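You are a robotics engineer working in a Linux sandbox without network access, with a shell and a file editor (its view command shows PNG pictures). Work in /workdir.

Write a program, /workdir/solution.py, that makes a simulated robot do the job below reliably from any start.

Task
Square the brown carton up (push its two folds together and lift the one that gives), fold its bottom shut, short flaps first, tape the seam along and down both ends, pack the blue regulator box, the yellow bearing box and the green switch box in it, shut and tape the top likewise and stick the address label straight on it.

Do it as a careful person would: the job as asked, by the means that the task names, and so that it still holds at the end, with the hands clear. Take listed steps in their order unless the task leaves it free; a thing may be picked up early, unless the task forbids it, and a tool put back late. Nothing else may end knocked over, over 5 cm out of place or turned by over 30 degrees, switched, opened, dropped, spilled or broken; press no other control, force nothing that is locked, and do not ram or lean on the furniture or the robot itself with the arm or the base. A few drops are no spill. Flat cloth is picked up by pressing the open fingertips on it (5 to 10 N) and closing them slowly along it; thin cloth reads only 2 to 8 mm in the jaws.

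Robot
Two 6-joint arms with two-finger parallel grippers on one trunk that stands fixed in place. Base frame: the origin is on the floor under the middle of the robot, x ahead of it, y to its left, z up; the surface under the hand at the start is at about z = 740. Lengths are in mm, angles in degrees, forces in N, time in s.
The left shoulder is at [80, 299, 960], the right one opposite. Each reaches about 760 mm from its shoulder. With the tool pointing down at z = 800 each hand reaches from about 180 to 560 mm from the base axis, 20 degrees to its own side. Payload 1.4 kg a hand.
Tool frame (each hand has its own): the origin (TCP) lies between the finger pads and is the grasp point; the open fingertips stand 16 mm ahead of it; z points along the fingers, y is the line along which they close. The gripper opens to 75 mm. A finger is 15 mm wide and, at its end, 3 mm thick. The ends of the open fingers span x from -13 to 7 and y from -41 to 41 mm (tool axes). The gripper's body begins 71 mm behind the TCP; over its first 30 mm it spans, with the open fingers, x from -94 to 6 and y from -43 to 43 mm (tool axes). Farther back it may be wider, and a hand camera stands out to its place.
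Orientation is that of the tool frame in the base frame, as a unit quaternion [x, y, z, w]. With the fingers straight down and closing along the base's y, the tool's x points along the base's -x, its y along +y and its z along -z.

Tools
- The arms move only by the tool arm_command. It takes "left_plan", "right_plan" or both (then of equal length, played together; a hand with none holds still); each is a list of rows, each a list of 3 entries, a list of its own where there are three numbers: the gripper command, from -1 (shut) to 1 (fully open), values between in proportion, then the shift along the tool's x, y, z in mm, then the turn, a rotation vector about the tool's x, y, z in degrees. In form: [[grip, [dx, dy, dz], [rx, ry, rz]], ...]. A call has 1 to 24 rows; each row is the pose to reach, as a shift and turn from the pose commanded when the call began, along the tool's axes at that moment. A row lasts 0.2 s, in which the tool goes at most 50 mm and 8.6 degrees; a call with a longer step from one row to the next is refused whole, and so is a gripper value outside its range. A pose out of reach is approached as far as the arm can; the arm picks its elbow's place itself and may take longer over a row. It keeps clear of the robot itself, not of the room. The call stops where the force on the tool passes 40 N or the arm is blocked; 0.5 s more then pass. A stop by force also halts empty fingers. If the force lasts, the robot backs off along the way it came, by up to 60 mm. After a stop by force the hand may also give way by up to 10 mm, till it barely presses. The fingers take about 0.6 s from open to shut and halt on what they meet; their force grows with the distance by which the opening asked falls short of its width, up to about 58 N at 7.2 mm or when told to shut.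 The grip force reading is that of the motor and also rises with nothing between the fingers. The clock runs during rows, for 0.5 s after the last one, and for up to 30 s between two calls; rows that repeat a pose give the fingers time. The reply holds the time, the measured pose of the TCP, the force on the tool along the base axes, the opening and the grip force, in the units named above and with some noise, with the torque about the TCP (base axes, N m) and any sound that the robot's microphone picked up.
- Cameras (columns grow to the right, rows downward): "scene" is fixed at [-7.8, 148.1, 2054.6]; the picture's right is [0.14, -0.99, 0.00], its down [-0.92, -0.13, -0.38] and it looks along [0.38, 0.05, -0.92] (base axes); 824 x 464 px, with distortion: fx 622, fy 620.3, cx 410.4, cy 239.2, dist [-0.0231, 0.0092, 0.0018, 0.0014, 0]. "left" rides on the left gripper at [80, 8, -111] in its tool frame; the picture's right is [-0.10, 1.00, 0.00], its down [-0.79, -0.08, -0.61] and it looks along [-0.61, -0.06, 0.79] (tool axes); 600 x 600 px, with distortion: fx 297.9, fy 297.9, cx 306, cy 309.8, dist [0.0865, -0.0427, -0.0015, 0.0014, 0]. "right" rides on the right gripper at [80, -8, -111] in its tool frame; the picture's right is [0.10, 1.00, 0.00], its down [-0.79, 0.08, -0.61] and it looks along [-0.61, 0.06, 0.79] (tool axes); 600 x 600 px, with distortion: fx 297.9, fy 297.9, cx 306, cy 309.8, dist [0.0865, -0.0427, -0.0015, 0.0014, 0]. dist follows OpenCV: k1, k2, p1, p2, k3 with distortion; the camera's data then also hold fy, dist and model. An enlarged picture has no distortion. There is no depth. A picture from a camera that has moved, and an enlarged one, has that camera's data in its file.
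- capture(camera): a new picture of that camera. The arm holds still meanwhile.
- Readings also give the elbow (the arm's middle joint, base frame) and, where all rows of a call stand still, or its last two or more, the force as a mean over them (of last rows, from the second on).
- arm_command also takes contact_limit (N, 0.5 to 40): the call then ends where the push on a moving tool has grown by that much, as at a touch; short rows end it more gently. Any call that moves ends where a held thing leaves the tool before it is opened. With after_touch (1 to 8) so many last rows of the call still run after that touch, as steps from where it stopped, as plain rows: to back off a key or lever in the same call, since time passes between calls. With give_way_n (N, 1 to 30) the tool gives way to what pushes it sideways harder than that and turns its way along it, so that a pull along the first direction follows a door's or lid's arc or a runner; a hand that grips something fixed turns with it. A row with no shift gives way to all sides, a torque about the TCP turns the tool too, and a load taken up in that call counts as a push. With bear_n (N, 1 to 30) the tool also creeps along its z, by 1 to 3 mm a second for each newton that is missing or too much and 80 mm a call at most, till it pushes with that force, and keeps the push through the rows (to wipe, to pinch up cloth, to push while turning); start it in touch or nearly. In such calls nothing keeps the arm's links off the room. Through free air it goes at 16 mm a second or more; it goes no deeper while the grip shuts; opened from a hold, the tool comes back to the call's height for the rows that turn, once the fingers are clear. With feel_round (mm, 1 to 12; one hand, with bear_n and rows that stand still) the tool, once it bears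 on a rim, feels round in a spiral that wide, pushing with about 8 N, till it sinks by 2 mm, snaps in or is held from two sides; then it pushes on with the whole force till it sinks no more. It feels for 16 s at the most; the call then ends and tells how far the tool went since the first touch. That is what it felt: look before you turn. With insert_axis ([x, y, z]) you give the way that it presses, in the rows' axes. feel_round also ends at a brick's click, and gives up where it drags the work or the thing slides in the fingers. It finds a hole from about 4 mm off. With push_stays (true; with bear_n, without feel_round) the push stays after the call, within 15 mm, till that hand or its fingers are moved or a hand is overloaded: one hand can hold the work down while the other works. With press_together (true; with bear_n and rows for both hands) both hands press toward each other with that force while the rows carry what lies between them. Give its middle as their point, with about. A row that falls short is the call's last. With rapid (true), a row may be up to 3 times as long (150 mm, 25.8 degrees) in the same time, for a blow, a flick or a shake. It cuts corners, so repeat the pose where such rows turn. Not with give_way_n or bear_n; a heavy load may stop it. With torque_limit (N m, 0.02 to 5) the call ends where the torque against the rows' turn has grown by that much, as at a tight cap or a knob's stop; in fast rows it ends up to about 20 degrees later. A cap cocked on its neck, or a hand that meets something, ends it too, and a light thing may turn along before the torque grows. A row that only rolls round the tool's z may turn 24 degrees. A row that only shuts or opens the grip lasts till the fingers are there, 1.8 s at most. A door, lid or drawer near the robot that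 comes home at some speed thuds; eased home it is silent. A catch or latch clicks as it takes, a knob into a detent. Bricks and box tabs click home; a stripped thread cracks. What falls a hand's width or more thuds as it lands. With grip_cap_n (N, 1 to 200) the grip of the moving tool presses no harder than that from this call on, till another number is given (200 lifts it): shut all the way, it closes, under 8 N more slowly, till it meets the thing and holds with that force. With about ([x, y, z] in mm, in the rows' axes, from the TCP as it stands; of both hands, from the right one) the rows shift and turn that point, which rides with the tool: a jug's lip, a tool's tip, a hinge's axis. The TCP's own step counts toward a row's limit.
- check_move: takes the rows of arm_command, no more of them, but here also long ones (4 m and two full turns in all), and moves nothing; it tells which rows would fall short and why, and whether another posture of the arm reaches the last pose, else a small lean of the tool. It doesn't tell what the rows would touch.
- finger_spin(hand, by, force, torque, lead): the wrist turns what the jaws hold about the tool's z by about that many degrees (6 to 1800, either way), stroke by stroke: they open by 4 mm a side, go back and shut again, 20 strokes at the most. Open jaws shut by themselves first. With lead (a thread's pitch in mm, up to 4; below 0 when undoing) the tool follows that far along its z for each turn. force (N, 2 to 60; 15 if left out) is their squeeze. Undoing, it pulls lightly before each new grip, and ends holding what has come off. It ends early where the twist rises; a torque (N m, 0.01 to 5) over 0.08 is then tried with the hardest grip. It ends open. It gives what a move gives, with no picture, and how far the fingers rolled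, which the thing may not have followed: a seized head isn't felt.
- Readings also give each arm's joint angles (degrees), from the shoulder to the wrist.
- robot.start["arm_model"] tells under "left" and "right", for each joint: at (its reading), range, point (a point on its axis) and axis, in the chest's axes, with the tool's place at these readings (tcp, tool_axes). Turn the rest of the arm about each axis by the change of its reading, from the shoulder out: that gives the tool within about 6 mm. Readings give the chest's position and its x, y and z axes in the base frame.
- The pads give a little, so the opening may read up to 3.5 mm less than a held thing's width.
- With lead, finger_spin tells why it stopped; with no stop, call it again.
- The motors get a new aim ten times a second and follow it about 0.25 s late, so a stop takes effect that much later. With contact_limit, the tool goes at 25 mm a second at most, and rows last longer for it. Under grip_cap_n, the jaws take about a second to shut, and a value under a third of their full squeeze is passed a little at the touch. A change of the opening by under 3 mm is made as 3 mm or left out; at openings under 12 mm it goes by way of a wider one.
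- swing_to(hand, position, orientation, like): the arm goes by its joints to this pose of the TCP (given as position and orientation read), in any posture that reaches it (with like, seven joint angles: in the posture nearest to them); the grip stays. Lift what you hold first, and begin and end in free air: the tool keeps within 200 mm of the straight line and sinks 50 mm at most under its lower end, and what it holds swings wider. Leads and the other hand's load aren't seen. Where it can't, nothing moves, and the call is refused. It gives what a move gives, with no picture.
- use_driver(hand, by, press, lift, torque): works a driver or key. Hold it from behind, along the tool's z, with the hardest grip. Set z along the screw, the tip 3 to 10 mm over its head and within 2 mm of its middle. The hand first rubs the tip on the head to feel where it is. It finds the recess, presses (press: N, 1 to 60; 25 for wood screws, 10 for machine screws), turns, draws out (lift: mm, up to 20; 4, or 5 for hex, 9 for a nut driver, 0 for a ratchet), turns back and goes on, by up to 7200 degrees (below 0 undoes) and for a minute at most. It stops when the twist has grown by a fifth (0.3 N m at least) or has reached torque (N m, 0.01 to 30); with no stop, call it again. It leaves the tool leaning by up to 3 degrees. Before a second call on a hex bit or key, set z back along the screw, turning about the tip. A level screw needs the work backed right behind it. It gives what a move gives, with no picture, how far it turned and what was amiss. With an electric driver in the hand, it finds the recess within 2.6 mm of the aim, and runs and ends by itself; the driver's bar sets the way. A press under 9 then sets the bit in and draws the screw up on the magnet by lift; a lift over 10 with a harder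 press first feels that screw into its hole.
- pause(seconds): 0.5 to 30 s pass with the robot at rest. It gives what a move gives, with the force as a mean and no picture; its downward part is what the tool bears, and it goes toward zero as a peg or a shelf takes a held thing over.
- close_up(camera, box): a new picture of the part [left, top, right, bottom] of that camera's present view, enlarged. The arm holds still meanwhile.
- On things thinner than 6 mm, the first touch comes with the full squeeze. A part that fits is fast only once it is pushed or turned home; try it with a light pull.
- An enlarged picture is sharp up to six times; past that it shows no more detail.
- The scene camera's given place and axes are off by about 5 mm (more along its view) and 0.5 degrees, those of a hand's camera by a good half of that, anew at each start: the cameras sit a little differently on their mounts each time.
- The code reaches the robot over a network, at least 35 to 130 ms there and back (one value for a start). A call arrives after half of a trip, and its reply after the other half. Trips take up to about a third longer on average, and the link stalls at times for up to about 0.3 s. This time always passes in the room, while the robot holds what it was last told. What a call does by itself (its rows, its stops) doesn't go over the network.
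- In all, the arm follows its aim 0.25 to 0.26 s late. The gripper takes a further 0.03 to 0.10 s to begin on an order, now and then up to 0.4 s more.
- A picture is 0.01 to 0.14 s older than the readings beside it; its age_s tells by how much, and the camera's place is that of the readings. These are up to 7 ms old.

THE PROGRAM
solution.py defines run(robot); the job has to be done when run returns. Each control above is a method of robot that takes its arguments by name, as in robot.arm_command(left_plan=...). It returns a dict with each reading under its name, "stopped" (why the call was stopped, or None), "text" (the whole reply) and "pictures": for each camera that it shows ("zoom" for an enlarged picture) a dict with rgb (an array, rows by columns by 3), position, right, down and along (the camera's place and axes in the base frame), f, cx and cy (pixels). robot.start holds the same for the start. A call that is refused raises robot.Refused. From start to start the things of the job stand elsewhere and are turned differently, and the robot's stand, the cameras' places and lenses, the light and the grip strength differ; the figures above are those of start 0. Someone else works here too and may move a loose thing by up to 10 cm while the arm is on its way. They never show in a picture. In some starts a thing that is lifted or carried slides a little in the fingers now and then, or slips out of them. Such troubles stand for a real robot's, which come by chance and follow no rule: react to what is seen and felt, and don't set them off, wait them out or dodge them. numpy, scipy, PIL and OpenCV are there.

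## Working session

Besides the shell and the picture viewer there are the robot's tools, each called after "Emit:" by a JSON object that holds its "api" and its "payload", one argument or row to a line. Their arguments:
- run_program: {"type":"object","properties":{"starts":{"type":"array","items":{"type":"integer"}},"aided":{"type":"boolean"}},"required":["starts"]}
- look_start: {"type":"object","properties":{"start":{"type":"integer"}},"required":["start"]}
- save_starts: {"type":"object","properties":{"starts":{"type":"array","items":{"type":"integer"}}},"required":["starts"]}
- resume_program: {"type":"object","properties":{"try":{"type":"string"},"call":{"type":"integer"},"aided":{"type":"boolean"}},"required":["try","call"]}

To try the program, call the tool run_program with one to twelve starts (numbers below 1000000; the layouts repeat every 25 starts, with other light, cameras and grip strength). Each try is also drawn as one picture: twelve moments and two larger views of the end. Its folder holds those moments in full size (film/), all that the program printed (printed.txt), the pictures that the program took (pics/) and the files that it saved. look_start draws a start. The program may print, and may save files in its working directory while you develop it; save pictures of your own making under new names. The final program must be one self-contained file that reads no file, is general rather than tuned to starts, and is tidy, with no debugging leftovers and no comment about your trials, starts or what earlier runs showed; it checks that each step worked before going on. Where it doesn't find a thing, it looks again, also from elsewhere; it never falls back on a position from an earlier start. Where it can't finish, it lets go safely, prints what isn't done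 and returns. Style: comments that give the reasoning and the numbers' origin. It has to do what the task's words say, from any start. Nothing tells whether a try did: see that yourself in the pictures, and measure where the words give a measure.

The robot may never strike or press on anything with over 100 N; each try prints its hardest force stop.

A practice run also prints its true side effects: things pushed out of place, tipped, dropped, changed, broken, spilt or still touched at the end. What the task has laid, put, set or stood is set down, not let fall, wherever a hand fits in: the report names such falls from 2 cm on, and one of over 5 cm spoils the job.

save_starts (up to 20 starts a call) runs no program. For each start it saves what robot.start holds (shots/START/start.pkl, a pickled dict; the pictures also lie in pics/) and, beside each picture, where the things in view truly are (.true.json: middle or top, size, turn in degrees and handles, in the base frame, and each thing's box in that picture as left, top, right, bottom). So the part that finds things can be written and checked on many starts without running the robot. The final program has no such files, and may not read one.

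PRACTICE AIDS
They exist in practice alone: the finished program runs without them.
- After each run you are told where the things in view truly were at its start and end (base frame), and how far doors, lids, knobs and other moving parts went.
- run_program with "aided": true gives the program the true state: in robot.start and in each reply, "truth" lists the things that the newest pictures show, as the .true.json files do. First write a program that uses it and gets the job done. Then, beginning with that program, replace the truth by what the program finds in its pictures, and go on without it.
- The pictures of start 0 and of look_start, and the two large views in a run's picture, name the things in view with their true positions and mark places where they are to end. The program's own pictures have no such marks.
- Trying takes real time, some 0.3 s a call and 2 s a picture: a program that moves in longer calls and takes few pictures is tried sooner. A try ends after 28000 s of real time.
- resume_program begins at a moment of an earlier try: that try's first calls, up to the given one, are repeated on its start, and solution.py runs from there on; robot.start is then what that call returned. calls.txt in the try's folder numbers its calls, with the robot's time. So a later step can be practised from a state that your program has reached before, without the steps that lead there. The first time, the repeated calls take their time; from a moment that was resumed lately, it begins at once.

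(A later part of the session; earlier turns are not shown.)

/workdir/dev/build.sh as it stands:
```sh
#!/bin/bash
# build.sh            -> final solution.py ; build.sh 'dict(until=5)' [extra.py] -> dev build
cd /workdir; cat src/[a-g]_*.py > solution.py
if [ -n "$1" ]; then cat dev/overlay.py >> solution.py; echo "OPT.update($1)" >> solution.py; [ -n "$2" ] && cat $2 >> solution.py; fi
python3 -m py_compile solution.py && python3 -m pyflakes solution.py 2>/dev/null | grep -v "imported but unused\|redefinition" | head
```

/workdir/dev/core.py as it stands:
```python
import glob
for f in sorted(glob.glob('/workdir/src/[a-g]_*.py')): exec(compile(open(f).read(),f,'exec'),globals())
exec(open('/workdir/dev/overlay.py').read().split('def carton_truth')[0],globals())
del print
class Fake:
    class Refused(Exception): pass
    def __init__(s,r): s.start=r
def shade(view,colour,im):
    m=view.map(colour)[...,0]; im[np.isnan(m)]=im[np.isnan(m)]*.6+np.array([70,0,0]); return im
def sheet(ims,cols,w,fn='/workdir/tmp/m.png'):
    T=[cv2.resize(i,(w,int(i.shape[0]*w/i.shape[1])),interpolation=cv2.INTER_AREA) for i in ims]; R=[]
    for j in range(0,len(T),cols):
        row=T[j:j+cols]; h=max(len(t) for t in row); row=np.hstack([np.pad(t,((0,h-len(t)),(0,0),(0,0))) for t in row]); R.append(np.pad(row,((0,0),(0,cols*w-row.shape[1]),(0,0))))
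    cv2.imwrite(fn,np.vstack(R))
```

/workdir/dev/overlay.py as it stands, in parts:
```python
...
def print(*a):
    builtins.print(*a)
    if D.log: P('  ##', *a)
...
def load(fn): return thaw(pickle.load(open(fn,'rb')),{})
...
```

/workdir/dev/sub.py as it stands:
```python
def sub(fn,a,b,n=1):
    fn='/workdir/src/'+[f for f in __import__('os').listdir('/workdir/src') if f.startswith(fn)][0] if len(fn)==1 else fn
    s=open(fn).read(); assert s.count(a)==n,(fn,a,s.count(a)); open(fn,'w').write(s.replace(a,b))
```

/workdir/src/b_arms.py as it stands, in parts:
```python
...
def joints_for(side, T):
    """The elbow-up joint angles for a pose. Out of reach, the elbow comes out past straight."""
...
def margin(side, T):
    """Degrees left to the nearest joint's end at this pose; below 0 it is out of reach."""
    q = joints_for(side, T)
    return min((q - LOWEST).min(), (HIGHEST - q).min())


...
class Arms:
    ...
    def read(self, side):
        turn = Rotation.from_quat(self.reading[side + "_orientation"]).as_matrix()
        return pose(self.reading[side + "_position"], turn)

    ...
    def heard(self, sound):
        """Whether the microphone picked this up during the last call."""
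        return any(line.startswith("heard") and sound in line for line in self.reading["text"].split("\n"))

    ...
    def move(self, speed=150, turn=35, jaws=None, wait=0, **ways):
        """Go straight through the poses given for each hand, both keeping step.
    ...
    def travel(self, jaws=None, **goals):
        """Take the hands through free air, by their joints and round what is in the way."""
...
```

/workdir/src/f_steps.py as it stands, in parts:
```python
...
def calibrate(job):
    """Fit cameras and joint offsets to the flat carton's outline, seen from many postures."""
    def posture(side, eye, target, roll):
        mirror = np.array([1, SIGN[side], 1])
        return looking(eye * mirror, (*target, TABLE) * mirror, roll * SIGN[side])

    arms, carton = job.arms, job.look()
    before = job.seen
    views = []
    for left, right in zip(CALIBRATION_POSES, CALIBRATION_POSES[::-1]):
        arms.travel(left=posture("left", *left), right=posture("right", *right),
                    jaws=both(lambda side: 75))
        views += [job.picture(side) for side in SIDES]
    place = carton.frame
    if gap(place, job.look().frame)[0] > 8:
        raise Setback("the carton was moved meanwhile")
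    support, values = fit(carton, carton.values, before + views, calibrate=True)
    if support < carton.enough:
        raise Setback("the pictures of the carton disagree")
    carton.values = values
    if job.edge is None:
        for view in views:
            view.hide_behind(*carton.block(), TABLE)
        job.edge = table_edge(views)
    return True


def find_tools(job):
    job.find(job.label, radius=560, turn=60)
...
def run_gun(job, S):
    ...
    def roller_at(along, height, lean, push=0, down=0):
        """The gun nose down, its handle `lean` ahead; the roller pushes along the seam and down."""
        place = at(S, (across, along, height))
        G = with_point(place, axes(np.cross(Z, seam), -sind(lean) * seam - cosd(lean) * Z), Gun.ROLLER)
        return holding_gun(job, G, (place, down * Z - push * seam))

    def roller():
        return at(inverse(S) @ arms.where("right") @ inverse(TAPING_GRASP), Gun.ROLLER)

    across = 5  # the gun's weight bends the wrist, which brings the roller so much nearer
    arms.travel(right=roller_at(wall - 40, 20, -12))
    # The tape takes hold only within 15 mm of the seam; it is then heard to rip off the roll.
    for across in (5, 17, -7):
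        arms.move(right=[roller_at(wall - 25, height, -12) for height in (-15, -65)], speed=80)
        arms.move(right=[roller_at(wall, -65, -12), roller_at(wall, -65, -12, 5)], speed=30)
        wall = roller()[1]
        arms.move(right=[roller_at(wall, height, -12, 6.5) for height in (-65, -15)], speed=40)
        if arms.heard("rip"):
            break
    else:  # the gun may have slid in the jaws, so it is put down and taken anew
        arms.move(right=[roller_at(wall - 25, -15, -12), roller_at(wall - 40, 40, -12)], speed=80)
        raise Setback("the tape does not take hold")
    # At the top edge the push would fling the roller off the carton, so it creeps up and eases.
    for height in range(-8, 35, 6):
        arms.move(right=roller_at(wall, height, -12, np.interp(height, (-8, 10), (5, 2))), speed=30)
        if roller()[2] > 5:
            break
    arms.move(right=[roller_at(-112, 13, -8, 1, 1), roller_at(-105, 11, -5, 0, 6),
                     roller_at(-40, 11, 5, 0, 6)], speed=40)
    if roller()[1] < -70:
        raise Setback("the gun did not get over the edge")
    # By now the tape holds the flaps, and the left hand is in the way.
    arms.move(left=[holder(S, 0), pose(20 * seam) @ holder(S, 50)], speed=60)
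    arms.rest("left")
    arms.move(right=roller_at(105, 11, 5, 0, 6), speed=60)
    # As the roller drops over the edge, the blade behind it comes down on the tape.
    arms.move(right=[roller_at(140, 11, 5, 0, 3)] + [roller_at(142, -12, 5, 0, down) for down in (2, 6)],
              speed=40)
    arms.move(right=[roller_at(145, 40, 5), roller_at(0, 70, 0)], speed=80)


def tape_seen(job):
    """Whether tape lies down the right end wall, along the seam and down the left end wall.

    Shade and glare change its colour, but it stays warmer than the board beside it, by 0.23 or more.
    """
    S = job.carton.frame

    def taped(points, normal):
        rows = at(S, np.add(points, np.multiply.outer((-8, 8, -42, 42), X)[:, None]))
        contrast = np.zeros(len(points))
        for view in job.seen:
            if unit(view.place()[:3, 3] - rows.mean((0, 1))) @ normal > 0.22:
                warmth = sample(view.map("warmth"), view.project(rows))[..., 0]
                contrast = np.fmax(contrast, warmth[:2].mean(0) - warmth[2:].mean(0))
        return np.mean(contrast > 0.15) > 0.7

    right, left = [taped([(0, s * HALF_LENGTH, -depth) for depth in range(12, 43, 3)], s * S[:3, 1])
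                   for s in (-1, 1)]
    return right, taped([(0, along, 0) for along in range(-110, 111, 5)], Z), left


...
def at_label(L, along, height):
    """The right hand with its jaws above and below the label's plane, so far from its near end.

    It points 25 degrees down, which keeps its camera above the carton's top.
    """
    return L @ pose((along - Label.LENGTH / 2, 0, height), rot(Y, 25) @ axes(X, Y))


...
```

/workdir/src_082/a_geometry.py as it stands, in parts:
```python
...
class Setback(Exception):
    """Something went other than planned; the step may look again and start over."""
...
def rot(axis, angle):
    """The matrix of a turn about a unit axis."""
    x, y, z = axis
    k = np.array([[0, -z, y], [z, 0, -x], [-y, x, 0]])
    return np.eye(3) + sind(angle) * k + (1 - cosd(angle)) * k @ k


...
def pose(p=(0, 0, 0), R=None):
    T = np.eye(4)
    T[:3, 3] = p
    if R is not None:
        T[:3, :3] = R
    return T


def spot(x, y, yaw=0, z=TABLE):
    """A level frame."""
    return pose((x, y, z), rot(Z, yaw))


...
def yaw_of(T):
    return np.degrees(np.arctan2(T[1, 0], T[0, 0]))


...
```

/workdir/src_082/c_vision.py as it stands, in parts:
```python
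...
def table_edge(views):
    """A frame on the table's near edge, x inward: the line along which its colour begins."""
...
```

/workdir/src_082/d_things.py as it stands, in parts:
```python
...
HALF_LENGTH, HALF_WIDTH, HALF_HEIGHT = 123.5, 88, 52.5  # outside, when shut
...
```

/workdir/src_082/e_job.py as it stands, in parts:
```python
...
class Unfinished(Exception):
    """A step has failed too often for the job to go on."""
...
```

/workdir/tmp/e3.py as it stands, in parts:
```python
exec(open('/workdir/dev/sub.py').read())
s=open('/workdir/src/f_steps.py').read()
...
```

```bash
cd /workdir && sed -n 1,120p src/d_things.py
```

```text
# ---------------------------------------------------------------------------- the things

def rectangle(x0, x1, y0, y1, z0, z1=None):
    """A face that is level along x and goes from height z0 at y0 to z1 at y1."""
    z1 = z0 if z1 is None else z1
    return [(x0, y0, z0), (x1, y0, z0), (x1, y1, z1), (x0, y1, z1)]


def cuboid(centre, size):
    square = np.array(rectangle(-1, 1, -1, 1, 1))
    sides = [np.roll(square * (1, 1, s), k, axis=1) for k in range(3) for s in (1, -1)]
    return np.array(sides) * size / 2 + centre


def face_points(faces, shares=(0.15, 0.5, 0.85)):
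    weights = [((1 - u) * (1 - v), u * (1 - v), u * v, (1 - u) * v) for u in shares for v in shares]
    return (np.array(weights) @ faces).reshape(-1, 3)


# The middles of both arms' reach and of the left one's, round which things are first sought.
AHEAD, LEFT = (480, 0, 0), (480, 380, 0)


class Thing:
    """A rigid thing on a level surface. `values` holds its x, y and yaw as last seen."""

    spacing = 8  # mm between the points on its outline
    spread = (40, 40, 20)  # how far its values may be from a guess
    enough, plenty = 0.5, 0.7  # shares of the outline that have to agree, and that end a search

    def __init__(self, name, colour, local, height, values):
        self.name, self.colour, self.local, self.height = name, colour, np.array(local), height
        self.values = np.array(values, float)

    @property
    def frame(self):
        return spot(*self.values[:3], self.height)

    def faces(self, values):
        return at(spot(*values[:3], self.height), self.local)

    def probes(self, values):
        """Points with weights: above 0 where the colour should show, below where it should not."""
        points = face_points(self.faces(values))
        return points, np.ones(len(points))

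    def block(self):
        """A box round the thing, as its pose and half sizes."""
        corners = at(inverse(self.frame), self.faces(self.values)).reshape(-1, 3)
        low, high = corners.min(0), corners.max(0)
        return self.frame @ pose((low + high) / 2), (high - low) / 2


class Box(Thing):
    spacing = 6
    enough, plenty = 0.5, 0.65  # the stickers leave little colour at the ends

    def __init__(self, name, size):
        self.size, self.width, self.opening = np.array(size), size[1], size[1] + 20
        self.balls = np.array([(0, 0, 0, norm(self.size) / 2)])
        super().__init__(name, name.split()[0], cuboid(0, self.size), TABLE + size[2] / 2, LEFT)

    def probes(self, values):
        points = face_points(self.faces(values), (0.08, 0.92))
        return points, np.ones(len(points))


class Gun(Thing):
    """The tape gun on its side: x to its nose, z up. Its red hub and handle are what is sought."""

    ROLLER = np.array([141.5, -50.5, 0])  # the pressing roller's middle; its radius is 12
    WEIGHT, MASS_CENTRE = 4.7, (20, 0, 0)
    width = 20  # of the handle
    balls = np.array([(-135, -17, 0, 22), (-95, -17, 0, 22), (-55, -17, 0, 22), (39, 9.5, 0, 60),
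                      (105, -25, 0, 30), (138, -45, 0, 30)])

    def __init__(self):
        rim = [(39 + 36 * cosd(a), 9.5 + 36 * sind(a), 24) for a in np.arange(0, 390, 15)]
        hub = [[(39, 9.5, 24), *rim[i:i + 3]] for i in range(0, 24, 2)]
        handle = cuboid((-87, -17, 0), np.array([131, 20, 34]))
        super().__init__("tape gun", "red", [*hub, *handle], TABLE + 29, AHEAD)

    def probes(self, values):
        # Without the places beside the handle and round the hub, any big red thing would do.
        red = face_points(self.local, (0.3, 0.7))
        beside = [(x, y, 0) for x in range(-150, -20, 12) for y in (-42, 8)]
        beside += [(39 + 50 * cosd(a), 9.5 + 50 * sind(a), 24) for a in range(0, 360, 12)]
        weights = np.r_[np.ones(len(red)), -np.ones(len(beside))]
        return at(spot(*values[:3], self.height), np.vstack([red, beside])), weights

    def block(self):
        return self.frame, np.array([154, 63, 29])


class Label(Thing):
    """The label, x along it. On its dark feeder, the end toward -x stands out by 30 mm."""

    LENGTH, FEEDER = 114, 75  # the feeder's height
    width, balls = 0, np.array([(0, 0, -15, 45), (40, 0, -30, 40)])  # it droops from the jaws
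    enough, plenty = 0.4, 0.55  # the free end does not stand out from the table

    def __init__(self, values=AHEAD, height=TABLE + FEEDER):
        super().__init__("label", "pale", [rectangle(-57, 57, -38, 38, 0)], height, values)

    def probes(self, values):
        ring = [(x, y, 0) for x in range(-20, 71, 18) for y in (-48, 48)]
        ring += [(70, y, 0) for y in range(-36, 37, 18)]
        inside = face_points(self.local, (0.04, 0.35, 0.65, 0.96))
        signs = np.r_[np.ones(len(inside)), -np.ones(len(ring))]
        return at(spot(*values[:3], self.height), np.vstack([inside, ring])), signs

    def block(self):
        return self.frame @ pose((14, 0, -37)), np.array([72, 60, 38])


# The carton, measured in the pictures: its creases run round 240 x 170, the board is 3 thick, the
# long walls are 102 high and the end walls 94, and all flaps are 85 long.
LONG, WIDE, FLAP = 240, 170, 85
```

```bash
cd /workdir && python3 - <<'E'
import json,glob
for n in range(25):
    T={}
    for f in glob.glob(f'shots/{n}/**/*.true.json',recursive=True):
        d=json.load(open(f)); d=d if isinstance(d,list) else d.get('things',d)
        for t in d: T[t['name']]=t
    t=T.get('address label'); print(n, t and (t['centre'],t['yaw']))
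E
cat dev/t_dry.py; grep -h "see .* Label" runs/08[12]_*/log.txt | awk '{print}' | cut -c1-120 | head -40
```

```text
0 ([690.0, -60.0, 815.0], -90.0)
1 ([685.0, -66.0, 815.0], -86.0)
2 ([740.0, -10.0, 815.0], -90.0)
3 ([640.0, -60.0, 815.0], -90.0)
4 ([640.0, -60.0, 815.0], -90.0)
5 ([640.0, -60.0, 815.0], -90.0)
6 ([673.0, -89.0, 815.0], -97.0)
7 ([740.0, -10.0, 815.0], -90.0)
8 ([740.0, -60.0, 815.0], -90.0)
9 ([640.0, -60.0, 815.0], -90.0)
10 ([690.0, -10.0, 815.0], -90.0)
11 ([737.0, -72.0, 815.0], -65.0)
12 ([725.0, -22.0, 815.0], -92.0)
13 ([725.0, -47.0, 815.0], -98.0)
14 ([686.0, -78.0, 815.0], -94.0)
15 ([726.0, -35.0, 815.0], -91.0)
16 ([740.0, -10.0, 815.0], -90.0)
17 ([754.0, -70.0, 815.0], -79.0)
18 ([403.0, -506.0, 815.0], -119.0)
19 ([740.0, 0.0, 815.0], -105.0)
20 ([646.0, -55.0, 815.0], -98.0)
21 ([690.0, 40.0, 815.0], -90.0)
22 ([765.0, -57.0, 815.0], -93.0)
23 ([752.0, -72.0, 815.0], -70.0)
24 ([781.0, -52.0, 815.0], -90.0)
"""dry run with a perfect robot and oracle looks: margins and clearances"""
exec(open('/workdir/dev/core.py').read())
import sys,json,os
start=int(sys.argv[1]); st=pickle.load(open(f'/workdir/shots/{start if start<25 else 0}/start.pkl','rb')); T={}
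for f in glob.glob(f'/workdir/shots/{start if start<25 else 0}/pics/*.true.json'):
    for t in json.load(open(f))['things']: T[t['name']]=t
job=Job(Fake(st)); arms=job.arms; worst={}; rows_total=[0]
def where():
    f=sys._getframe(2)
    while f.f_code.co_name in('move','travel','settle','fingers','rest','lift','play','<dictcomp>','<listcomp>'): f=f.f_back
    return f'{D.index}:{f.f_code.co_name}:{f.f_lineno}'
def play(self,rows,**k):
    self.reading=dict(self.reading); n=max(map(len,rows.values())); rows_total[0]+=n+3
    for i in range(0,n,2):
        q={s:joints_for(s,rows[s][i]) if s in rows else self.true_joints(s) for s in SIDES}
        c=clearance(self.balls('left',q['left'])+(0,0,1000,0),[],self.balls('right',q['right'])+(0,0,1000,0))
        if c<15: key=('arms',where()); worst[key]=min(worst.get(key,99),round(c))
        if sys._getframe(2).f_code.co_name=='travel':
          for s in rows:
            c=clearance(self.balls(s,q[s]),self.blocks.values(),np.array([[0,0,0,0.]]))
            if c<5:
                nm=min(self.blocks,key=lambda k:clearance(self.balls(s,q[s]),[self.blocks[k]],np.array([[0,0,0,0.]])))
                key=('room',s,where(),nm[:6] if clearance(self.balls(s,q[s]),[],np.array([[0,0,0,0.]]))>c+.01 else 'table'); worst[key]=min(worst.get(key,(99,)),(round(c),i,n))
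    for s,p in rows.items():
        self.aim[s]=p[-1]; self.reading[s+'_position']=p[-1][:3,3]; self.reading[s+'_orientation']=Rotation.from_matrix(p[-1][:3,:3]).as_quat(); self.reading[s+'_joint angles']=np.insert(joints_for(s,p[-1]),2,0)
        self.reading[s+'_opening']=self.jaws[s] or D.width
    self.moves+=1
Arms.play=play; Arms.call=lambda *a,**k:None; D.width=2.8
_c=Arms.command
def command(self,side,U):
    m=margin(side,U)
    if m<2: key=('margin',side,where()); 
    if m<2 and m<worst.get(key,(99,))[0]: worst[key]=(round(float(m),1),joints_for(side,U).round(),'off',np.round(gap(self.calibration.correction(side,joints_for(side,_c(self,side,U)))@_c(self,side,U),U)))
    return _c(self,side,U)
Arms.command=command
i=T['brown carton inside']; y=i['yaw']+90
job.carton.values=np.r_[np.array(i['top'][:2])+45*np.array([cosd(y),sind(y)]),y]
g=T.get('red tape gun',dict(centre=(500,-220),yaw=10)); job.gun.values=np.r_[g['centre'][:2],g['yaw']]; l=T['address label']; job.label.values=np.r_[l['centre'][:2],l['yaw']+90]
for b in job.boxes: b.true=np.r_[T[b.name]['centre'][:2],T[b.name]['yaw']]
def poly(T,x0,x1,y0,y1): return at(T,[(x0,y0,0),(x1,y0,0),(x1,y1,0),(x0,y1,0)])[:,:2]
def sep(A,B):
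    best=-1e9
    for P_,Q in((A,B),(B,A)):
        for i in range(4):
            n=unit((P_[(i+1)%4]-P_[i])[::-1]*(1,-1)); best=max(best,(Q@n).min()-(P_@n).max())
    return best
def foot(t,v=None):
    F=spot(*(t.values if v is None else v)[:3])
    if isinstance(t,FlatCarton): return poly(F,-136,136,-290,120)
    if isinstance(t,Carton): return poly(F,-136,136,-123,123) if t.lying else poly(F,-88,88,-123,123)
    if isinstance(t,Box): return poly(F,-t.size[0]/2,t.size[0]/2,-t.size[1]/2,t.size[1]/2)
    if isinstance(t,Label): return poly(F,-28,86,-60,60)
    return poly(F,-153,150,-45,45)
SYN=None
if start>=25:
    rng=np.random.default_rng(start); U=rng.uniform
    while 1:
        oy=rng.choice([0,0,0,50,50,100,-50]); SYN=U(210,365)
        job.carton.values=np.r_[min(SYN+U(95,240),535),175+oy+U(-45,30),U(-15,28)]
        job.label.values=np.r_[min(SYN+U(390,515),790),-60+oy+U(-35,30),U(-27,27)]
        job.gun.values=np.r_[SYN+U(165,245),-246+oy+U(-25,45),U(-12,25)]
        for b in job.boxes: b.true=np.r_[min(SYN+U(55,410),725),U(130,550),U(-180,180)]
        F=[foot(job.carton),foot(job.label),foot(job.gun)]+[foot(b,b.true) for b in job.boxes]
        if all(sep(F[i],F[j])>(25 if j>2 else 10) for j in range(6) for i in range(j)): break
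print('layout',start,'edge',SYN and round(SYN),'C',job.carton.values.round(),'L',job.label.values.round(),'gun',job.gun.values.round(),*[b.true.round() for b in job.boxes])
_ex=Job.expect
def expect(self,*cs):
    a,b=self.carton,cs[0]
    for t in np.linspace(0,1,8) if type(a)==type(b) and getattr(a,'lying',0)==getattr(b,'lying',0) else (1,):
        v=a.values[:3]*(1-t)+b.values[:3]*t
        for o in [self.label,self.gun]+[x for x in self.boxes if not getattr(x,'packed',0)]:
            d=sep(foot(b,v),foot(o,getattr(o,'true',None)))
            if d<0: key=('shove',where(),o.name[:6]); worst[key]=min(worst.get(key,0),round(d))
    _ex(self,*cs)
Job.expect=expect
_pk=pack
def pack(job,box,*a):
    r=_pk(job,box,*a); box.packed=r; return r
def sight(self,*things,**k):
    t=things[0]
    if isinstance(t,Box) and t.true is not None: t.values=t.true; t.true=None; t.last=None
    
    D.width=getattr(t,'width',2.8) or 2.8; t.last=t.values
    self.arms.blocks[t.name]=t.block(); return t
Job.sight=sight; Job.picture=Job.views=lambda *a:[]
_lg=Job.let_go
def let_go(self,side,o): t=self.held[side][0]; _lg(self,side,o); t.last=t.values
Job.let_go=let_go
EDGE=[271,217,316,245,230,235,226,320,310,232,265,330,259,214,260,270,322,361,245,270,220,270,337,265,315][start] if start<25 else SYN
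table_edge=lambda v: spot(EDGE,0) if start!=18 else spot(0,0,-33)@pose((205,0,0))
class V:
    def hide_behind(*a): pass
    def project(*a): return np.zeros((9,2))+3
    def map(*a): return np.zeros((9,9,2),np.float32)
Job.picture=lambda *a:V(); Arms.heard=lambda *a:True
fit=lambda m,v,*a,**k:(0 if isinstance(m,Label) else 1,v); 
strokes=[0]
def tape_seen(job):
    if not job.carton.taped: strokes[0]=0
    return [strokes[0]>0,strokes[0]>0,strokes[0]>1]
_rg=run_gun
def run_gun(*a): strokes[0]+=1; _rg(*a)
_w=Arms.where
exec(open('/workdir/src/f_steps.py').read().split('def open_up')[1].split('def astride')[0].join(['def open_up','']).replace('< span - 12','< span + 999'))
_bg=box_grasp
def box_grasp(job,box,place):
    g,t=_bg(job,box,place); notes.append(f"{box.name[0]}{box.values.round().astype(int)}:"+('none' if g is None else f"t{t}c{np.degrees(np.arcsin(g[2,1])):.0f}")); return g,t
notes=[]
_pl=place
def place(job,*a):
    r=_pl(job,*a)
    if not r and 'pack' in steps[D.index][0].__name__: notes.append(f'place{job.expected[0].values[:2].round()}')
    return r
steps=[s for part in plan(job).values() for s in part]
if os.environ.get('PACK'):
    job.edge=table_edge(0); job.gun.values=np.r_[430,-470,-90.]; job.sight(job.gun); job.sight(job.label); arms.rest()
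    job.carton=Carton([job.on_table(job.before_feeder(440),-10,100),-10,0,90,0,0,0,0],other_end=90); steps=[s for s in steps if s[0].__name__ in('pack','find_boxes')]
for D.index,s in enumerate(steps):
    if len(sys.argv)>2 and D.index>=int(sys.argv[2]): break
    try: job.do(*s)
    except Unfinished as e: print('UNFINISHED',D.index,e); break
for k,v in worst.items(): print(*k,v)
print(start,*notes)
print('robot time',rows_total[0]*.2)
  see 39 Label#0 slr s=0.86 [686.5 -70.7  -1.1] (0.6s) TRUE [690.0, -60.0, 815.0] yaw-90 tilt0
  see 801 Label#0 slr s=0.87 [685.2 -73.7  -1.2] (0.5s) TRUE [690.0, -60.0, 815.0] yaw-90 tilt0
  see 806 Label#0 slr s=0.80 [685.8 -74.8  -1.3] (0.5s) TRUE [690.0, -60.0, 815.0] yaw-90 tilt0
  see 846 Label#0 slr s=0.93 [362.4 228.6  90. ] (0.5s) TRUE [360.0, 237.0, 845.0] yaw1 tilt0
  see 39 Label#0 slr s=0.88 [672.3 -81.    2.7] (0.6s) TRUE [685.0, -66.0, 815.0] yaw-86 tilt0
  see 817 Label#0 slr s=0.90 [673.9 -80.4   2.6] (0.5s) TRUE [685.0, -66.0, 815.0] yaw-86 tilt0
  see 822 Label#0 slr s=0.90 [674.9 -79.3   2.6] (0.5s) TRUE [685.0, -66.0, 815.0] yaw-86 tilt0
  see 862 Label#0 slr s=0.93 [360.1 232.1  91.2] (0.4s) TRUE [365.0, 242.0, 845.0] yaw2 tilt0
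  see 39 Label#0 slr s=0.85 [631.6 -52.1   0.4] (0.6s) TRUE [640.0, -60.0, 815.0] yaw-90 tilt0
  see 847 Label#0 slr s=0.81 [632.2 -51.6   0.8] (0.5s) TRUE [640.0, -60.0, 815.0] yaw-90 tilt0
  see 852 Label#0 slr s=0.88 [633.  -51.8   0.8] (0.5s) TRUE [640.0, -60.0, 815.0] yaw-90 tilt0
  see 891 Label#0 slr s=0.91 [361.6 231.5  91.1] (0.4s) TRUE [371.0, 228.0, 845.0] yaw0 tilt0
  see 39 Label#0 slr s=0.90 [625.4 -59.9   0. ] (0.6s) TRUE [640.0, -60.0, 815.0] yaw-90 tilt0
  see 921 Label#0 slr s=0.90 [625.2 -61.    0.1] (0.4s) TRUE [640.0, -60.0, 815.0] yaw-90 tilt0
  see 926 Label#0 slr s=0.83 [625.7 -61.9  -0.1] (0.3s) TRUE [640.0, -60.0, 815.0] yaw-90 tilt0
  see 966 Label#0 slr s=0.93 [359.8 225.8  90.7] (0.5s) TRUE [373.0, 228.0, 845.0] yaw1 tilt0
  see 39 Label#0 slr s=0.92 [676.1 -80.1  -6. ] (0.6s) TRUE [673.0, -89.0, 815.0] yaw-97 tilt0
  see 819 Label#0 slr s=0.90 [676.6 -81.2  -6.1] (0.5s) TRUE [673.0, -89.0, 815.0] yaw-97 tilt0
  see 824 Label#0 slr s=0.91 [677.4 -81.6  -6.2] (0.4s) TRUE [673.0, -89.0, 815.0] yaw-97 tilt0
  see 865 Label#0 slr s=0.92 [360.7 229.1  89.9] (0.5s) TRUE [360.0, 226.0, 845.0] yaw-1 tilt0
  see 39 Label#0 slr s=0.90 [736.9 -18.4  -0.5] (0.6s) TRUE [740.0, -10.0, 815.0] yaw-90 tilt0
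  see 848 Label#0 slr s=0.90 [736.4 -19.5  -0.5] (0.5s) TRUE [740.0, -10.0, 815.0] yaw-90 tilt0
  see 853 Label#0 slr s=0.88 [737.2 -19.2  -0.6] (0.5s) TRUE [740.0, -10.0, 815.0] yaw-90 tilt0
  see 893 Label#0 slr s=0.93 [360.7 229.3  91.8] (0.4s) TRUE [360.0, 235.0, 845.0] yaw2 tilt0
  see 39 Label#0 slr s=0.87 [730.6 -60.4   0.2] (0.6s) TRUE [740.0, -60.0, 815.0] yaw-90 tilt0
  see 908 Label#0 slr s=0.88 [730.  -59.1   0.5] (0.5s) TRUE [740.0, -60.0, 815.0] yaw-90 tilt0
  see 913 Label#0 slr s=0.87 [731.6 -58.4   0.4] (0.5s) TRUE [740.0, -60.0, 815.0] yaw-90 tilt0
  see 953 Label#0 slr s=0.93 [360.5 229.6  90.5] (0.4s) TRUE [370.0, 231.0, 845.0] yaw0 tilt0
  see 39 Label#0 slr s=0.91 [680.5  -0.8   1. ] (0.6s) TRUE [690.0, -10.0, 815.0] yaw-90 tilt0
  see 826 Label#0 slr s=0.91 [680.9  -1.8   1. ] (0.5s) TRUE [690.0, -10.0, 815.0] yaw-90 tilt0
  see 831 Label#0 slr s=0.85 [681.7  -2.2   0.8] (0.4s) TRUE [690.0, -10.0, 815.0] yaw-90 tilt0
  see 872 Label#0 slr s=0.92 [359.5 226.9  89.9] (0.5s) TRUE [370.0, 225.0, 845.0] yaw-1 tilt0
  see 39 Label#0 slr s=0.90 [709.1 -24.   -2.5] (0.7s) TRUE [725.0, -22.0, 815.0] yaw-92 tilt0
  see 828 Label#0 slr s=0.90 [710.8 -20.5  -1.9] (0.5s) TRUE [725.0, -22.0, 815.0] yaw-92 tilt0
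  see 833 Label#0 slr s=0.89 [711.6 -20.7  -2. ] (0.5s) TRUE [725.0, -22.0, 815.0] yaw-92 tilt0
  see 874 Label#0 slr s=0.77 [357.8 223.   89.5] (0.5s) TRUE [371.0, 224.0, 845.0] yaw-1 tilt0
  see 39 Label#0 slr s=0.90 [674.5 -67.1  -2.5] (0.7s) TRUE [686.0, -78.0, 815.0] yaw-94 tilt0
  see 779 Label#0 slr s=0.85 [676.7 -67.6  -3.1] (0.5s) TRUE [686.0, -78.0, 815.0] yaw-94 tilt0
  see 784 Label#0 slr s=0.88 [677.7 -67.3  -2.9] (0.4s) TRUE [686.0, -78.0, 815.0] yaw-94 tilt0
  see 824 Label#0 slr s=0.87 [361.  232.8  90. ] (0.5s) TRUE [374.0, 229.0, 845.0] yaw-1 tilt0
```

```bash
cd /workdir && cat > tmp/lab.py <<'E'
exec(open('/workdir/dev/core.py').read())
for x,y,yaw in((740,0,-15),(673,-89,-7),(646,-55,-8),(640,-60,-20),(740,0,-25),(640,40,-25),(737,-72,25),(781,-52,0)):
    L=spot(x,y,yaw,815); print(x,y,yaw)
    for tw in(0,-5,-10,-20,5,10,20):
        K=L@pose((0,0,0),rot(X,tw))
        print('   ',tw,[round(margin('right',at_label(K,*a))) for a in((-63,60),(-40,19),(3,19),(-33,22),(-73,27),(-113,37),(-133,100))],joints_for('right',at_label(K,3,19)).round())
E
python3 tmp/lab.py; grep -A12 "STEP.*peel_label" runs/082_start69/log.txt | head -30 | cut -c1-170
```

```text
740 0 -15
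    0 [-2, 0, 3, 0, -3, -7, -9] [ 33.  72.  55.  -1. 133. 115.]
    -5 [1, 3, 6, 3, 0, -4, -7] [ 34.  73.  50.   3. 135. 112.]
    -10 [3, 6, 9, 6, 3, -2, -5] [ 34.  75.  44.   8. 137. 109.]
    -20 [9, 12, -2, 13, 8, 3, -2] [ 36.  83.  27.  20. 142. 102.]
    5 [-5, -3, -1, -3, -6, -9, -11] [ 33.  70.  59.  -6. 130. 119.]
    10 [-8, -6, -4, -6, -9, -12, -13] [ 32.  70.  62. -10. 128. 122.]
    20 [-13, -13, -11, -12, -15, -17, -18] [ 31.  69.  68. -18. 124. 129.]
673 -89 -7
    0 [10, 11, 13, 12, 9, 7, 5] [ 25.  49. 104. -35. 119. 105.]
    -5 [13, 15, 17, 15, 13, 10, 8] [ 26.  49. 103. -32. 122. 101.]
    -10 [17, 18, 21, 19, 16, 13, 10] [ 27.  49. 101. -30. 125.  97.]
    -20 [23, 26, 28, 26, 23, 20, 15] [ 29.  50.  98. -27. 130.  90.]
    5 [7, 8, 9, 8, 6, 4, 3] [ 25.  50. 106. -37. 116. 109.]
    10 [3, 4, 5, 4, 2, 0, 0] [ 24.  50. 107. -40. 114. 113.]
    20 [-4, -4, -2, -3, -5, -6, -6] [ 22.  51. 109. -45. 108. 120.]
646 -55 -8
    0 [5, 6, 9, 7, 4, 0, -2] [ 31.  48. 106. -33. 125. 109.]
    -5 [8, 10, 12, 10, 7, 3, 0] [ 32.  48. 104. -30. 128. 106.]
    -10 [11, 13, 16, 14, 10, 6, 2] [ 33.  48. 102. -27. 130. 102.]
    -20 [16, 20, 23, 20, 16, 11, 5] [ 34.  50.  98. -23. 136.  95.]
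    5 [2, 3, 5, 3, 1, -2, -4] [ 31.  48. 107. -36. 122. 113.]
    10 [-1, 0, 2, 0, -2, -5, -6] [ 30.  49. 109. -39. 120. 116.]
    20 [-8, -7, -5, -7, -9, -11, -11] [ 28.  50. 111. -45. 115. 123.]
640 -60 -20
    0 [-12, -9, -4, -8, -13, -20, -25] [ 36.  50.  98. -19. 139. 122.]
    -5 [-10, -6, -1, -5, -11, -19, -24] [ 36.  51.  95. -14. 141. 119.]
    -10 [-8, -4, 2, -3, -10, -18, -24] [ 37.  51.  92. -10. 143. 116.]
    -20 [-6, 0, 7, 1, -7, -17, -24] [ 38.  54.  86.  -2. 148. 111.]
    5 [-14, -11, -7, -10, -15, -22, -25] [ 35.  50. 101. -23. 136. 125.]
    10 [-16, -14, -9, -13, -17, -23, -26] [ 35.  50. 103. -28. 134. 127.]
    20 [-20, -19, -15, -18, -22, -27, -29] [ 34.  51. 107. -36. 130. 133.]
740 0 -25
    0 [-17, -14, -9, -13, -18, -24, -28] [ 36.  87.  20.  26. 142. 127.]
    -5 [-15, -12, -17, -11, -17, -23, -27] [ 36.  90.  12.  33. 144. 125.]
    -10 [-17, -16, -19, -17, -15, -22, -27] [ 37.  89.   9.  36. 146. 123.]
    -20 [-24, -21, -25, -22, -21, -21, -28] [ 38.  89.   4.  42. 151. 118.]
    5 [-19, -16, -12, -15, -20, -25, -28] [ 36.  80.  36.  15. 141. 130.]
    10 [-20, -18, -14, -18, -22, -27, -29] [ 35.  77.  44.   8. 139. 132.]
    20 [-24, -23, -20, -22, -26, -30, -32] [ 35.  74.  54.  -4. 135. 138.]
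640 40 -25
    0 [-35, -30, -22, -29, -37, -46, -51] [ 46.  67.  59.  18. 149. 140.]
    -5 [-34, -29, -21, -28, -36, -46, -51] [ 46.  70.  52.  26. 150. 139.]
    -10 [-34, -29, -20, -27, -36, -46, -52] [ 46.  74.  43.  35. 152. 138.]
    -20 [-34, -28, -18, -26, -36, -47, -52] [ 47.  87.  11.  59. 155. 136.]
    5 [-35, -31, -24, -30, -37, -46, -51] [ 46.  65.  65.  11. 147. 142.]
    10 [-36, -32, -26, -31, -38, -46, -51] [ 45.  64.  70.   4. 146. 144.]
    20 [-38, -35, -29, -34, -40, -47, -51] [ 45.  62.  78.  -9. 143. 147.]
737 -72 25
    0 [35, 34, 34, 34, 35, 36, 36] [ 11.  61.  79. -25.  78.  84.]
    -5 [39, 39, 38, 38, 39, 40, 40] [ 12.  60.  80. -25.  80.  80.]
    -10 [42, 43, 42, 42, 43, 43, 43] [ 13.  60.  81. -26.  83.  76.]
    -20 [50, 51, 50, 51, 48, 43, 50] [ 15.  59.  83. -28.  89.  68.]
    5 [31, 30, 30, 30, 31, 32, 33] [ 10.  62.  78. -25.  75.  88.]
    10 [27, 26, 26, 26, 27, 28, 29] [ 10.  63.  77. -25.  72.  92.]
    20 [19, 18, 17, 18, 18, 20, 22] [  8.  66.  75. -25.  66. 101.]
781 -52 0
    0 [17, 18, 19, 18, 17, 16, 15] [ 22.  69.  63. -15. 109.  99.]
    -5 [21, 22, 23, 22, 21, 20, 19] [ 22.  69.  61. -13. 112.  95.]
    -10 [25, 26, 27, 26, 25, 23, 22] [ 23.  70.  59. -12. 115.  91.]
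    -20 [33, 34, 26, 34, 33, 31, 29] [ 25.  71.  55.  -9. 121.  83.]
    5 [13, 14, 14, 14, 13, 12, 12] [ 21.  69.  64. -17. 107. 104.]
    10 [10, 10, 10, 10, 9, 8, 8] [ 20.  69.  66. -19. 104. 108.]
    20 [2, 2, 2, 2, 1, 1, 1] [ 19.  70.  68. -23.  99. 116.]
STEP 810 t=1399 [23] peel_label  #0
  see 813 Label#0 slr s=0.90 [730.6 -19.6 -16.5] (0.3s) TRUE 
    816 peel_label:1950 r tip[629   6 870] e[ 1 -2  5] r[-0 -0  0] F[ 0 -1  0] o43.9
  see 819 Label#0 slr s=0.89 [730.8 -19.  -16.6] (0.3s) TRUE 
     margin right -1 [637.6   8.  832. ] [ 36.2  61.6  75.4  -9.4 136.2 119.1]
    820 peel_label:1953 r tip[648  -1 828] e[-2 -2  4] r[-0 -0  0] F[-7 -4  2] o43.9
     margin right -1 [639.5   9.2 829.9] [ 36.2  62.3  74.4  -9.2 136.2 119.1]
    821 peel_label:1953 r tip[651   1 828] e[-1 -2  6] r[-0 -0  0] F[-8 -6  3] o43.9
    822 peel_label:1954 r tip[688 -10 833] e[-1  0  8] r[-0 -0 -0] F[-10  -5   3] o43.9
    823 peel_label:1954 r tip[688 -10 833] e[-2  1 13] r[-0 -1 -0] F[-13  -7   5] o43.9
    824 peel_label:1956 r tip[691 -11 828] e[ 1 -0  9] r[ 0 -1  0] F[-3 -1  2] o0.0
    825 peel_label:1957 r tip[691 -11 828] e[ 1 -0  9] r[ 0 -1  0] F[-1 -1  2] o0.0
     margin right -4 [606.   17.4 842. ] [ 39.2  56.5  82.8  -9.6 138.5 121.8]
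--
STEP 828 t=1430 [23] peel_label  #1
    831 peel_label:1945 r tip[ 288 -252 1029] e[ 1 -1 -0] r[-1  0 -0] F[ 3 -3  4] o0.0
  see 836 Label#0 slr s=0.90 [730.7 -19.5 -16.6] (0.3s) TRUE 
    839 peel_label:1950 r tip[627   5 869] e[-1 -3  4] r[-0  0  1] F[-3 -3  2] o43.9
  see 842 Label#0 slr s=0.89 [730.9 -19.  -16.6] (0.3s) TRUE 
     margin right -1 [637.7   8.2 832. ] [ 36.3  61.6  75.3  -9.3 136.2 119.1]
    843 peel_label:1953 r tip[650  -0 829] e[ 0 -1  5] r[-1 -0 -0] F[-8 -5  4] o43.9
     margin right -1 [637.9   9.1 829.5] [ 36.3  62.1  75.   -9.4 136.3 119.2]
    844 peel_label:1953 r tip[651   0 826] e[ 0 -2  4] r[-0 -0 -0] F[-4 -4  1] o43.9
    845 peel_label:1954 r tip[688 -10 832] e[-1  1  7] r[-0 -0  0] F[-12  -6   3] o43.9
    846 peel_label:1954 r tip[688  -9 832] e[-2  2 12] r[-0 -0 -0] F[-8 -3  5] o43.5
    847 peel_label:1956 r tip[691 -10 828] e[1 0 8] r[-0 -0 -0] F[-5 -3  1] o0.0
    848 peel_label:1957 r tip[691 -10 828] e[1 0 8] r[-0 -0 -0] F[-4 -2  1] o0.0
--
STEP 851 t=1473 [23] peel_label  #2
    854 peel_label:1945 r tip[ 288 -253 1029] e[ 1 -2  0] r[-0 -0 -0] F[ 2 -2  3] o0.0
```

```bash
cd /workdir && python3 - <<'E'
exec(open('dev/sub.py').read())
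sub('f','''    across = 5  # the gun's weight bends the wrist, which brings the roller so much nearer
    arms.travel(right=roller_at(wall - 40, 20, -12))
    # The tape takes hold only within 15 mm of the seam; it is then heard to rip off the roll.
    for across in (5, 17, -7):
        arms.move(right=[roller_at(wall - 25, height, -12) for height in (-15, -65)], speed=80)
        arms.move(right=[roller_at(wall, -65, -12), roller_at(wall, -65, -12, 5)], speed=30)
        wall = roller()[1]
        arms.move(right=[roller_at(wall, height, -12, 6.5) for height in (-65, -15)], speed=40)
        if arms.heard("rip"):
            break
    else:  # the gun may have slid in the jaws, so it is put down and taken anew
        arms.move(right=[roller_at(wall - 25, -15, -12), roller_at(wall - 40, 40, -12)], speed=80)
        raise Setback("the tape does not take hold")
    # At the top edge the push would fling the roller off the carton, so it creeps up and eases.
    for height in range(-8, 35, 6):
        arms.move(right=roller_at(wall, height, -12, np.interp(height, (-8, 10), (5, 2))), speed=30)
        if roller()[2] > 5:
            break
    arms.move(right=[roller_at(-112, 13, -8, 1, 1), roller_at(-105, 11, -5, 0, 6),
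                     roller_at(-40, 11, 5, 0, 6)], speed=40)
    if roller()[1] < -70:
        raise Setback("the gun did not get over the edge")
''','''    def over_edge():
        # The full push would fling the roller off the carton, so it creeps up and eases.
        for height in range(-2, 35, 6):
            arms.move(right=roller_at(wall, height, -12, np.interp(height, (-2, 10), (4, 2))), speed=30)
            if roller()[2] > 5:
                break
        arms.move(right=[roller_at(-112, 13, -8, 1, 1), roller_at(-105, 11, -5, 0, 8),
                         roller_at(-40, 11, 5, 0, 8)], speed=40)
        if roller()[1] < -70:
            raise Setback("the gun did not get over the edge")

    across, begun = 5, False  # the gun's weight bends the wrist, which brings the roller 5 mm nearer
    arms.travel(right=roller_at(wall - 40, 20, -12))
    # The tape takes hold only under 5 N and within 15 mm of the seam, and bridges no more than
    # 30 mm. As long as it holds, it is heard to rip off the roll.
    for across in (5, 9, 17, -7):
        arms.move(right=[roller_at(wall - 25, height, -12) for height in (-15, -65)], speed=80)
        arms.move(right=[roller_at(wall, -65, -12), roller_at(wall, -65, -12, 5)], speed=30)
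        wall = roller()[1]
        arms.move(right=[roller_at(wall, height, -12, 6.5) for height in (-65, -2)], speed=40)
        begun |= arms.heard("rip")
        if begun:
            over_edge()
            if arms.heard("rip"):
                break
            arms.move(right=[roller_at(-45, 45, 0), roller_at(wall - 40, 45, -12)], speed=80)
    else:  # the gun may have slid in the jaws, so it is put down and taken anew
        arms.move(right=[roller_at(wall - 25, -15, -12), roller_at(wall - 40, 40, -12)], speed=80)
        raise Setback("the tape does not take hold")
''')
sub('f','''    arms.move(right=roller_at(105, 11, 5, 0, 6), speed=60)''','''    arms.move(right=roller_at(105, 11, 5, 0, 8), speed=60)''')
sub('f','''[roller_at(140, 11, 5, 0, 3)] +''','''[roller_at(140, 11, 5, 0, 2.5)] +''')
sub('f','''    arms.move(right=[roller_at(145, 40, 5), roller_at(0, 70, 0)], speed=80)
''','''    arms.move(right=roller_at(145, 40, 5), speed=80)
    arms.move(right=[roller_at(0, 70, 0), roller_at(wall - 40, 60, -12)], speed=120)
''')
sub('f','''        return np.mean(contrast > 0.15) > 0.7

    right, left = [taped([(0, s * HALF_LENGTH, -depth) for depth in range(12, 43, 3)], s * S[:3, 1])''','''        return np.sum(contrast < 0.15) < 2

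    right, left = [taped([(0, s * HALF_LENGTH, -depth) for depth in range(6, 43, 3)], s * S[:3, 1])''')
sub('f','''    """Whether tape lies down the right end wall, along the seam and down the left end wall.''','''    """Whether tape lies without a gap down the right end wall, along the seam and down the left one.''')
sub('f','''        job.edge = table_edge(views)
    return True
''','''        job.edge = table_edge(views)
    if abs(yaw_of(job.edge)) > 20:  # the places where the work is done would not all be on it
        raise Unfinished("the table, which does not stand square before the robot")
    return True
''')
E
grep -n "def table_edge" -A32 src/c_vision.py src/d_things.py | cut -c1-160; grep -h "  edge" runs/08[12]_*/log.txt; cat dev/core.py
```

```text
src/c_vision.py:363:def table_edge(views):
src/c_vision.py-364-    """A frame on the table's near edge, x inward: the line along which its colour begins."""
src/c_vision.py-365-    x, y = np.mgrid[130:480:3, -250:450:10]
src/c_vision.py-366-    lines = []
src/c_vision.py-367-    for turn in range(-50, 51, 2):
src/c_vision.py-368-        points = at(spot(0, 0, turn), np.dstack([x, y, 0 * x]))
src/c_vision.py-369-        seen = np.array([sample(view.map("table"), view.project(points))[..., 0] for view in views])
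src/c_vision.py-370-        rise = seen[:, 4:] - seen[:, :-4]
src/c_vision.py-371-        score = np.nansum(rise, axis=(0, 2)) / (np.isfinite(rise).sum((0, 2)) + 30)
src/c_vision.py-372-        lines.append((score.max(), turn, x[score.argmax() + 2, 0]))
src/c_vision.py-373-    score, turn, distance = max(lines)
src/c_vision.py-374-    if score < 0.3:
src/c_vision.py-375-        raise Setback("the table's edge is not to be seen")
src/c_vision.py-376-    return spot(0, 0, turn) @ pose((distance, 0, 0))
  edge [270.8  -9.5] -2.0
  edge [213.9  -7.5] -2.0
  edge [214.   0.] 0.0
  edge [211.   0.] 0.0
  edge [226.   0.] 0.0
  edge [322.   0.] 0.0
  edge [313.   0.] 0.0
  edge [262.   0.] 0.0
  edge [259.   0.] 0.0
  edge [214.   0.] 0.0
  edge [280.   0.] 0.0
  edge [267.8   9.4] 2.0
  edge [316.   0.] 0.0
  edge [210.9  -7.4] -2.0
  edge [235.   0.] 0.0
  edge [316.   0.] 0.0
  edge [214.   0.] 0.0
  edge [271.   0.] 0.0
  edge [321.8  11.2] 2.0
  edge [364.   0.] 0.0
  edge [261.8  -9.1] -2.0
  edge [208.   0.] 0.0
  edge [337.   0.] 0.0
  edge [325.   0.] 0.0
import glob
for f in sorted(glob.glob('/workdir/src/[a-g]_*.py')): exec(compile(open(f).read(),f,'exec'),globals())
exec(open('/workdir/dev/overlay.py').read().split('def carton_truth')[0],globals())
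del print
class Fake:
    class Refused(Exception): pass
    def __init__(s,r): s.start=r
def shade(view,colour,im):
    m=view.map(colour)[...,0]; im[np.isnan(m)]=im[np.isnan(m)]*.6+np.array([70,0,0]); return im
def sheet(ims,cols,w,fn='/workdir/tmp/m.png'):
    T=[cv2.resize(i,(w,int(i.shape[0]*w/i.shape[1])),interpolation=cv2.INTER_AREA) for i in ims]; R=[]
    for j in range(0,len(T),cols):
        row=T[j:j+cols]; h=max(len(t) for t in row); row=np.hstack([np.pad(t,((0,h-len(t)),(0,0),(0,0))) for t in row]); R.append(np.pad(row,((0,0),(0,cols*w-row.shape[1]),(0,0))))
    cv2.imwrite(fn,np.vstack(R))
```

```bash
cd /workdir && python3 - <<'E'
exec(open('dev/sub.py').read())
sub('f','''    # The tape takes hold only under 5 N and within 15 mm of the seam, and bridges no more than
    # 30 mm. As long as it holds, it is heard to rip off the roll.''','''    # The tape needs a push of 5 N within 15 mm of the seam, and bridges no more than 30 mm.
    # As long as it takes hold, it is heard to rip off the roll.''')
E
(python3 dev/t_dry.py 17 > tmp/d17.txt 2>&1 &) ; python3 dev/t_dry.py 4 2>&1 | cut -c1-170; sleep 3; cut -c1-170 tmp/d17.txt | grep -i "run_gun\|put_gun\|UNFIN\|Error"
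```

```text
layout 4 edge None C [405. 175.   0.] L [640. -60.   0.] gun [ 449. -246.   10.] [ 514.  395. -141.] [ 368.  415. -110.] [ 628.  382. -116.]
room left 7:square_up:247 carton (1, 20, 25)
margin left 8:stand_up:299 (1.2, array([ 61.,  29.,  56.,  87., 121., -16.]), 'off', array([0., 0.]))
room left 10:look:107 carton (-25, 0, 35)
room left 12:look:107 carton (0, 0, 32)
room right 15:look:107 carton (-25, 0, 36)
room left 16:pack:730 carton (3, 20, 21)
room left 17:pack:730 carton (-2, 16, 17)
room left 19:look:107 carton (-26, 0, 35)
arms 24:stick_label:798 -19
4 b[ 514  395 -141]:t0c0 place[395. 100.] y[ 368  415 -110]:t0c0 g[ 628  382 -116]:t0c10
robot time 1080.8
```

```bash
cd /workdir && dev/build.sh 'dict()' && rm -rf src_084 && cp -r src src_084
```

```text
(no output)
```

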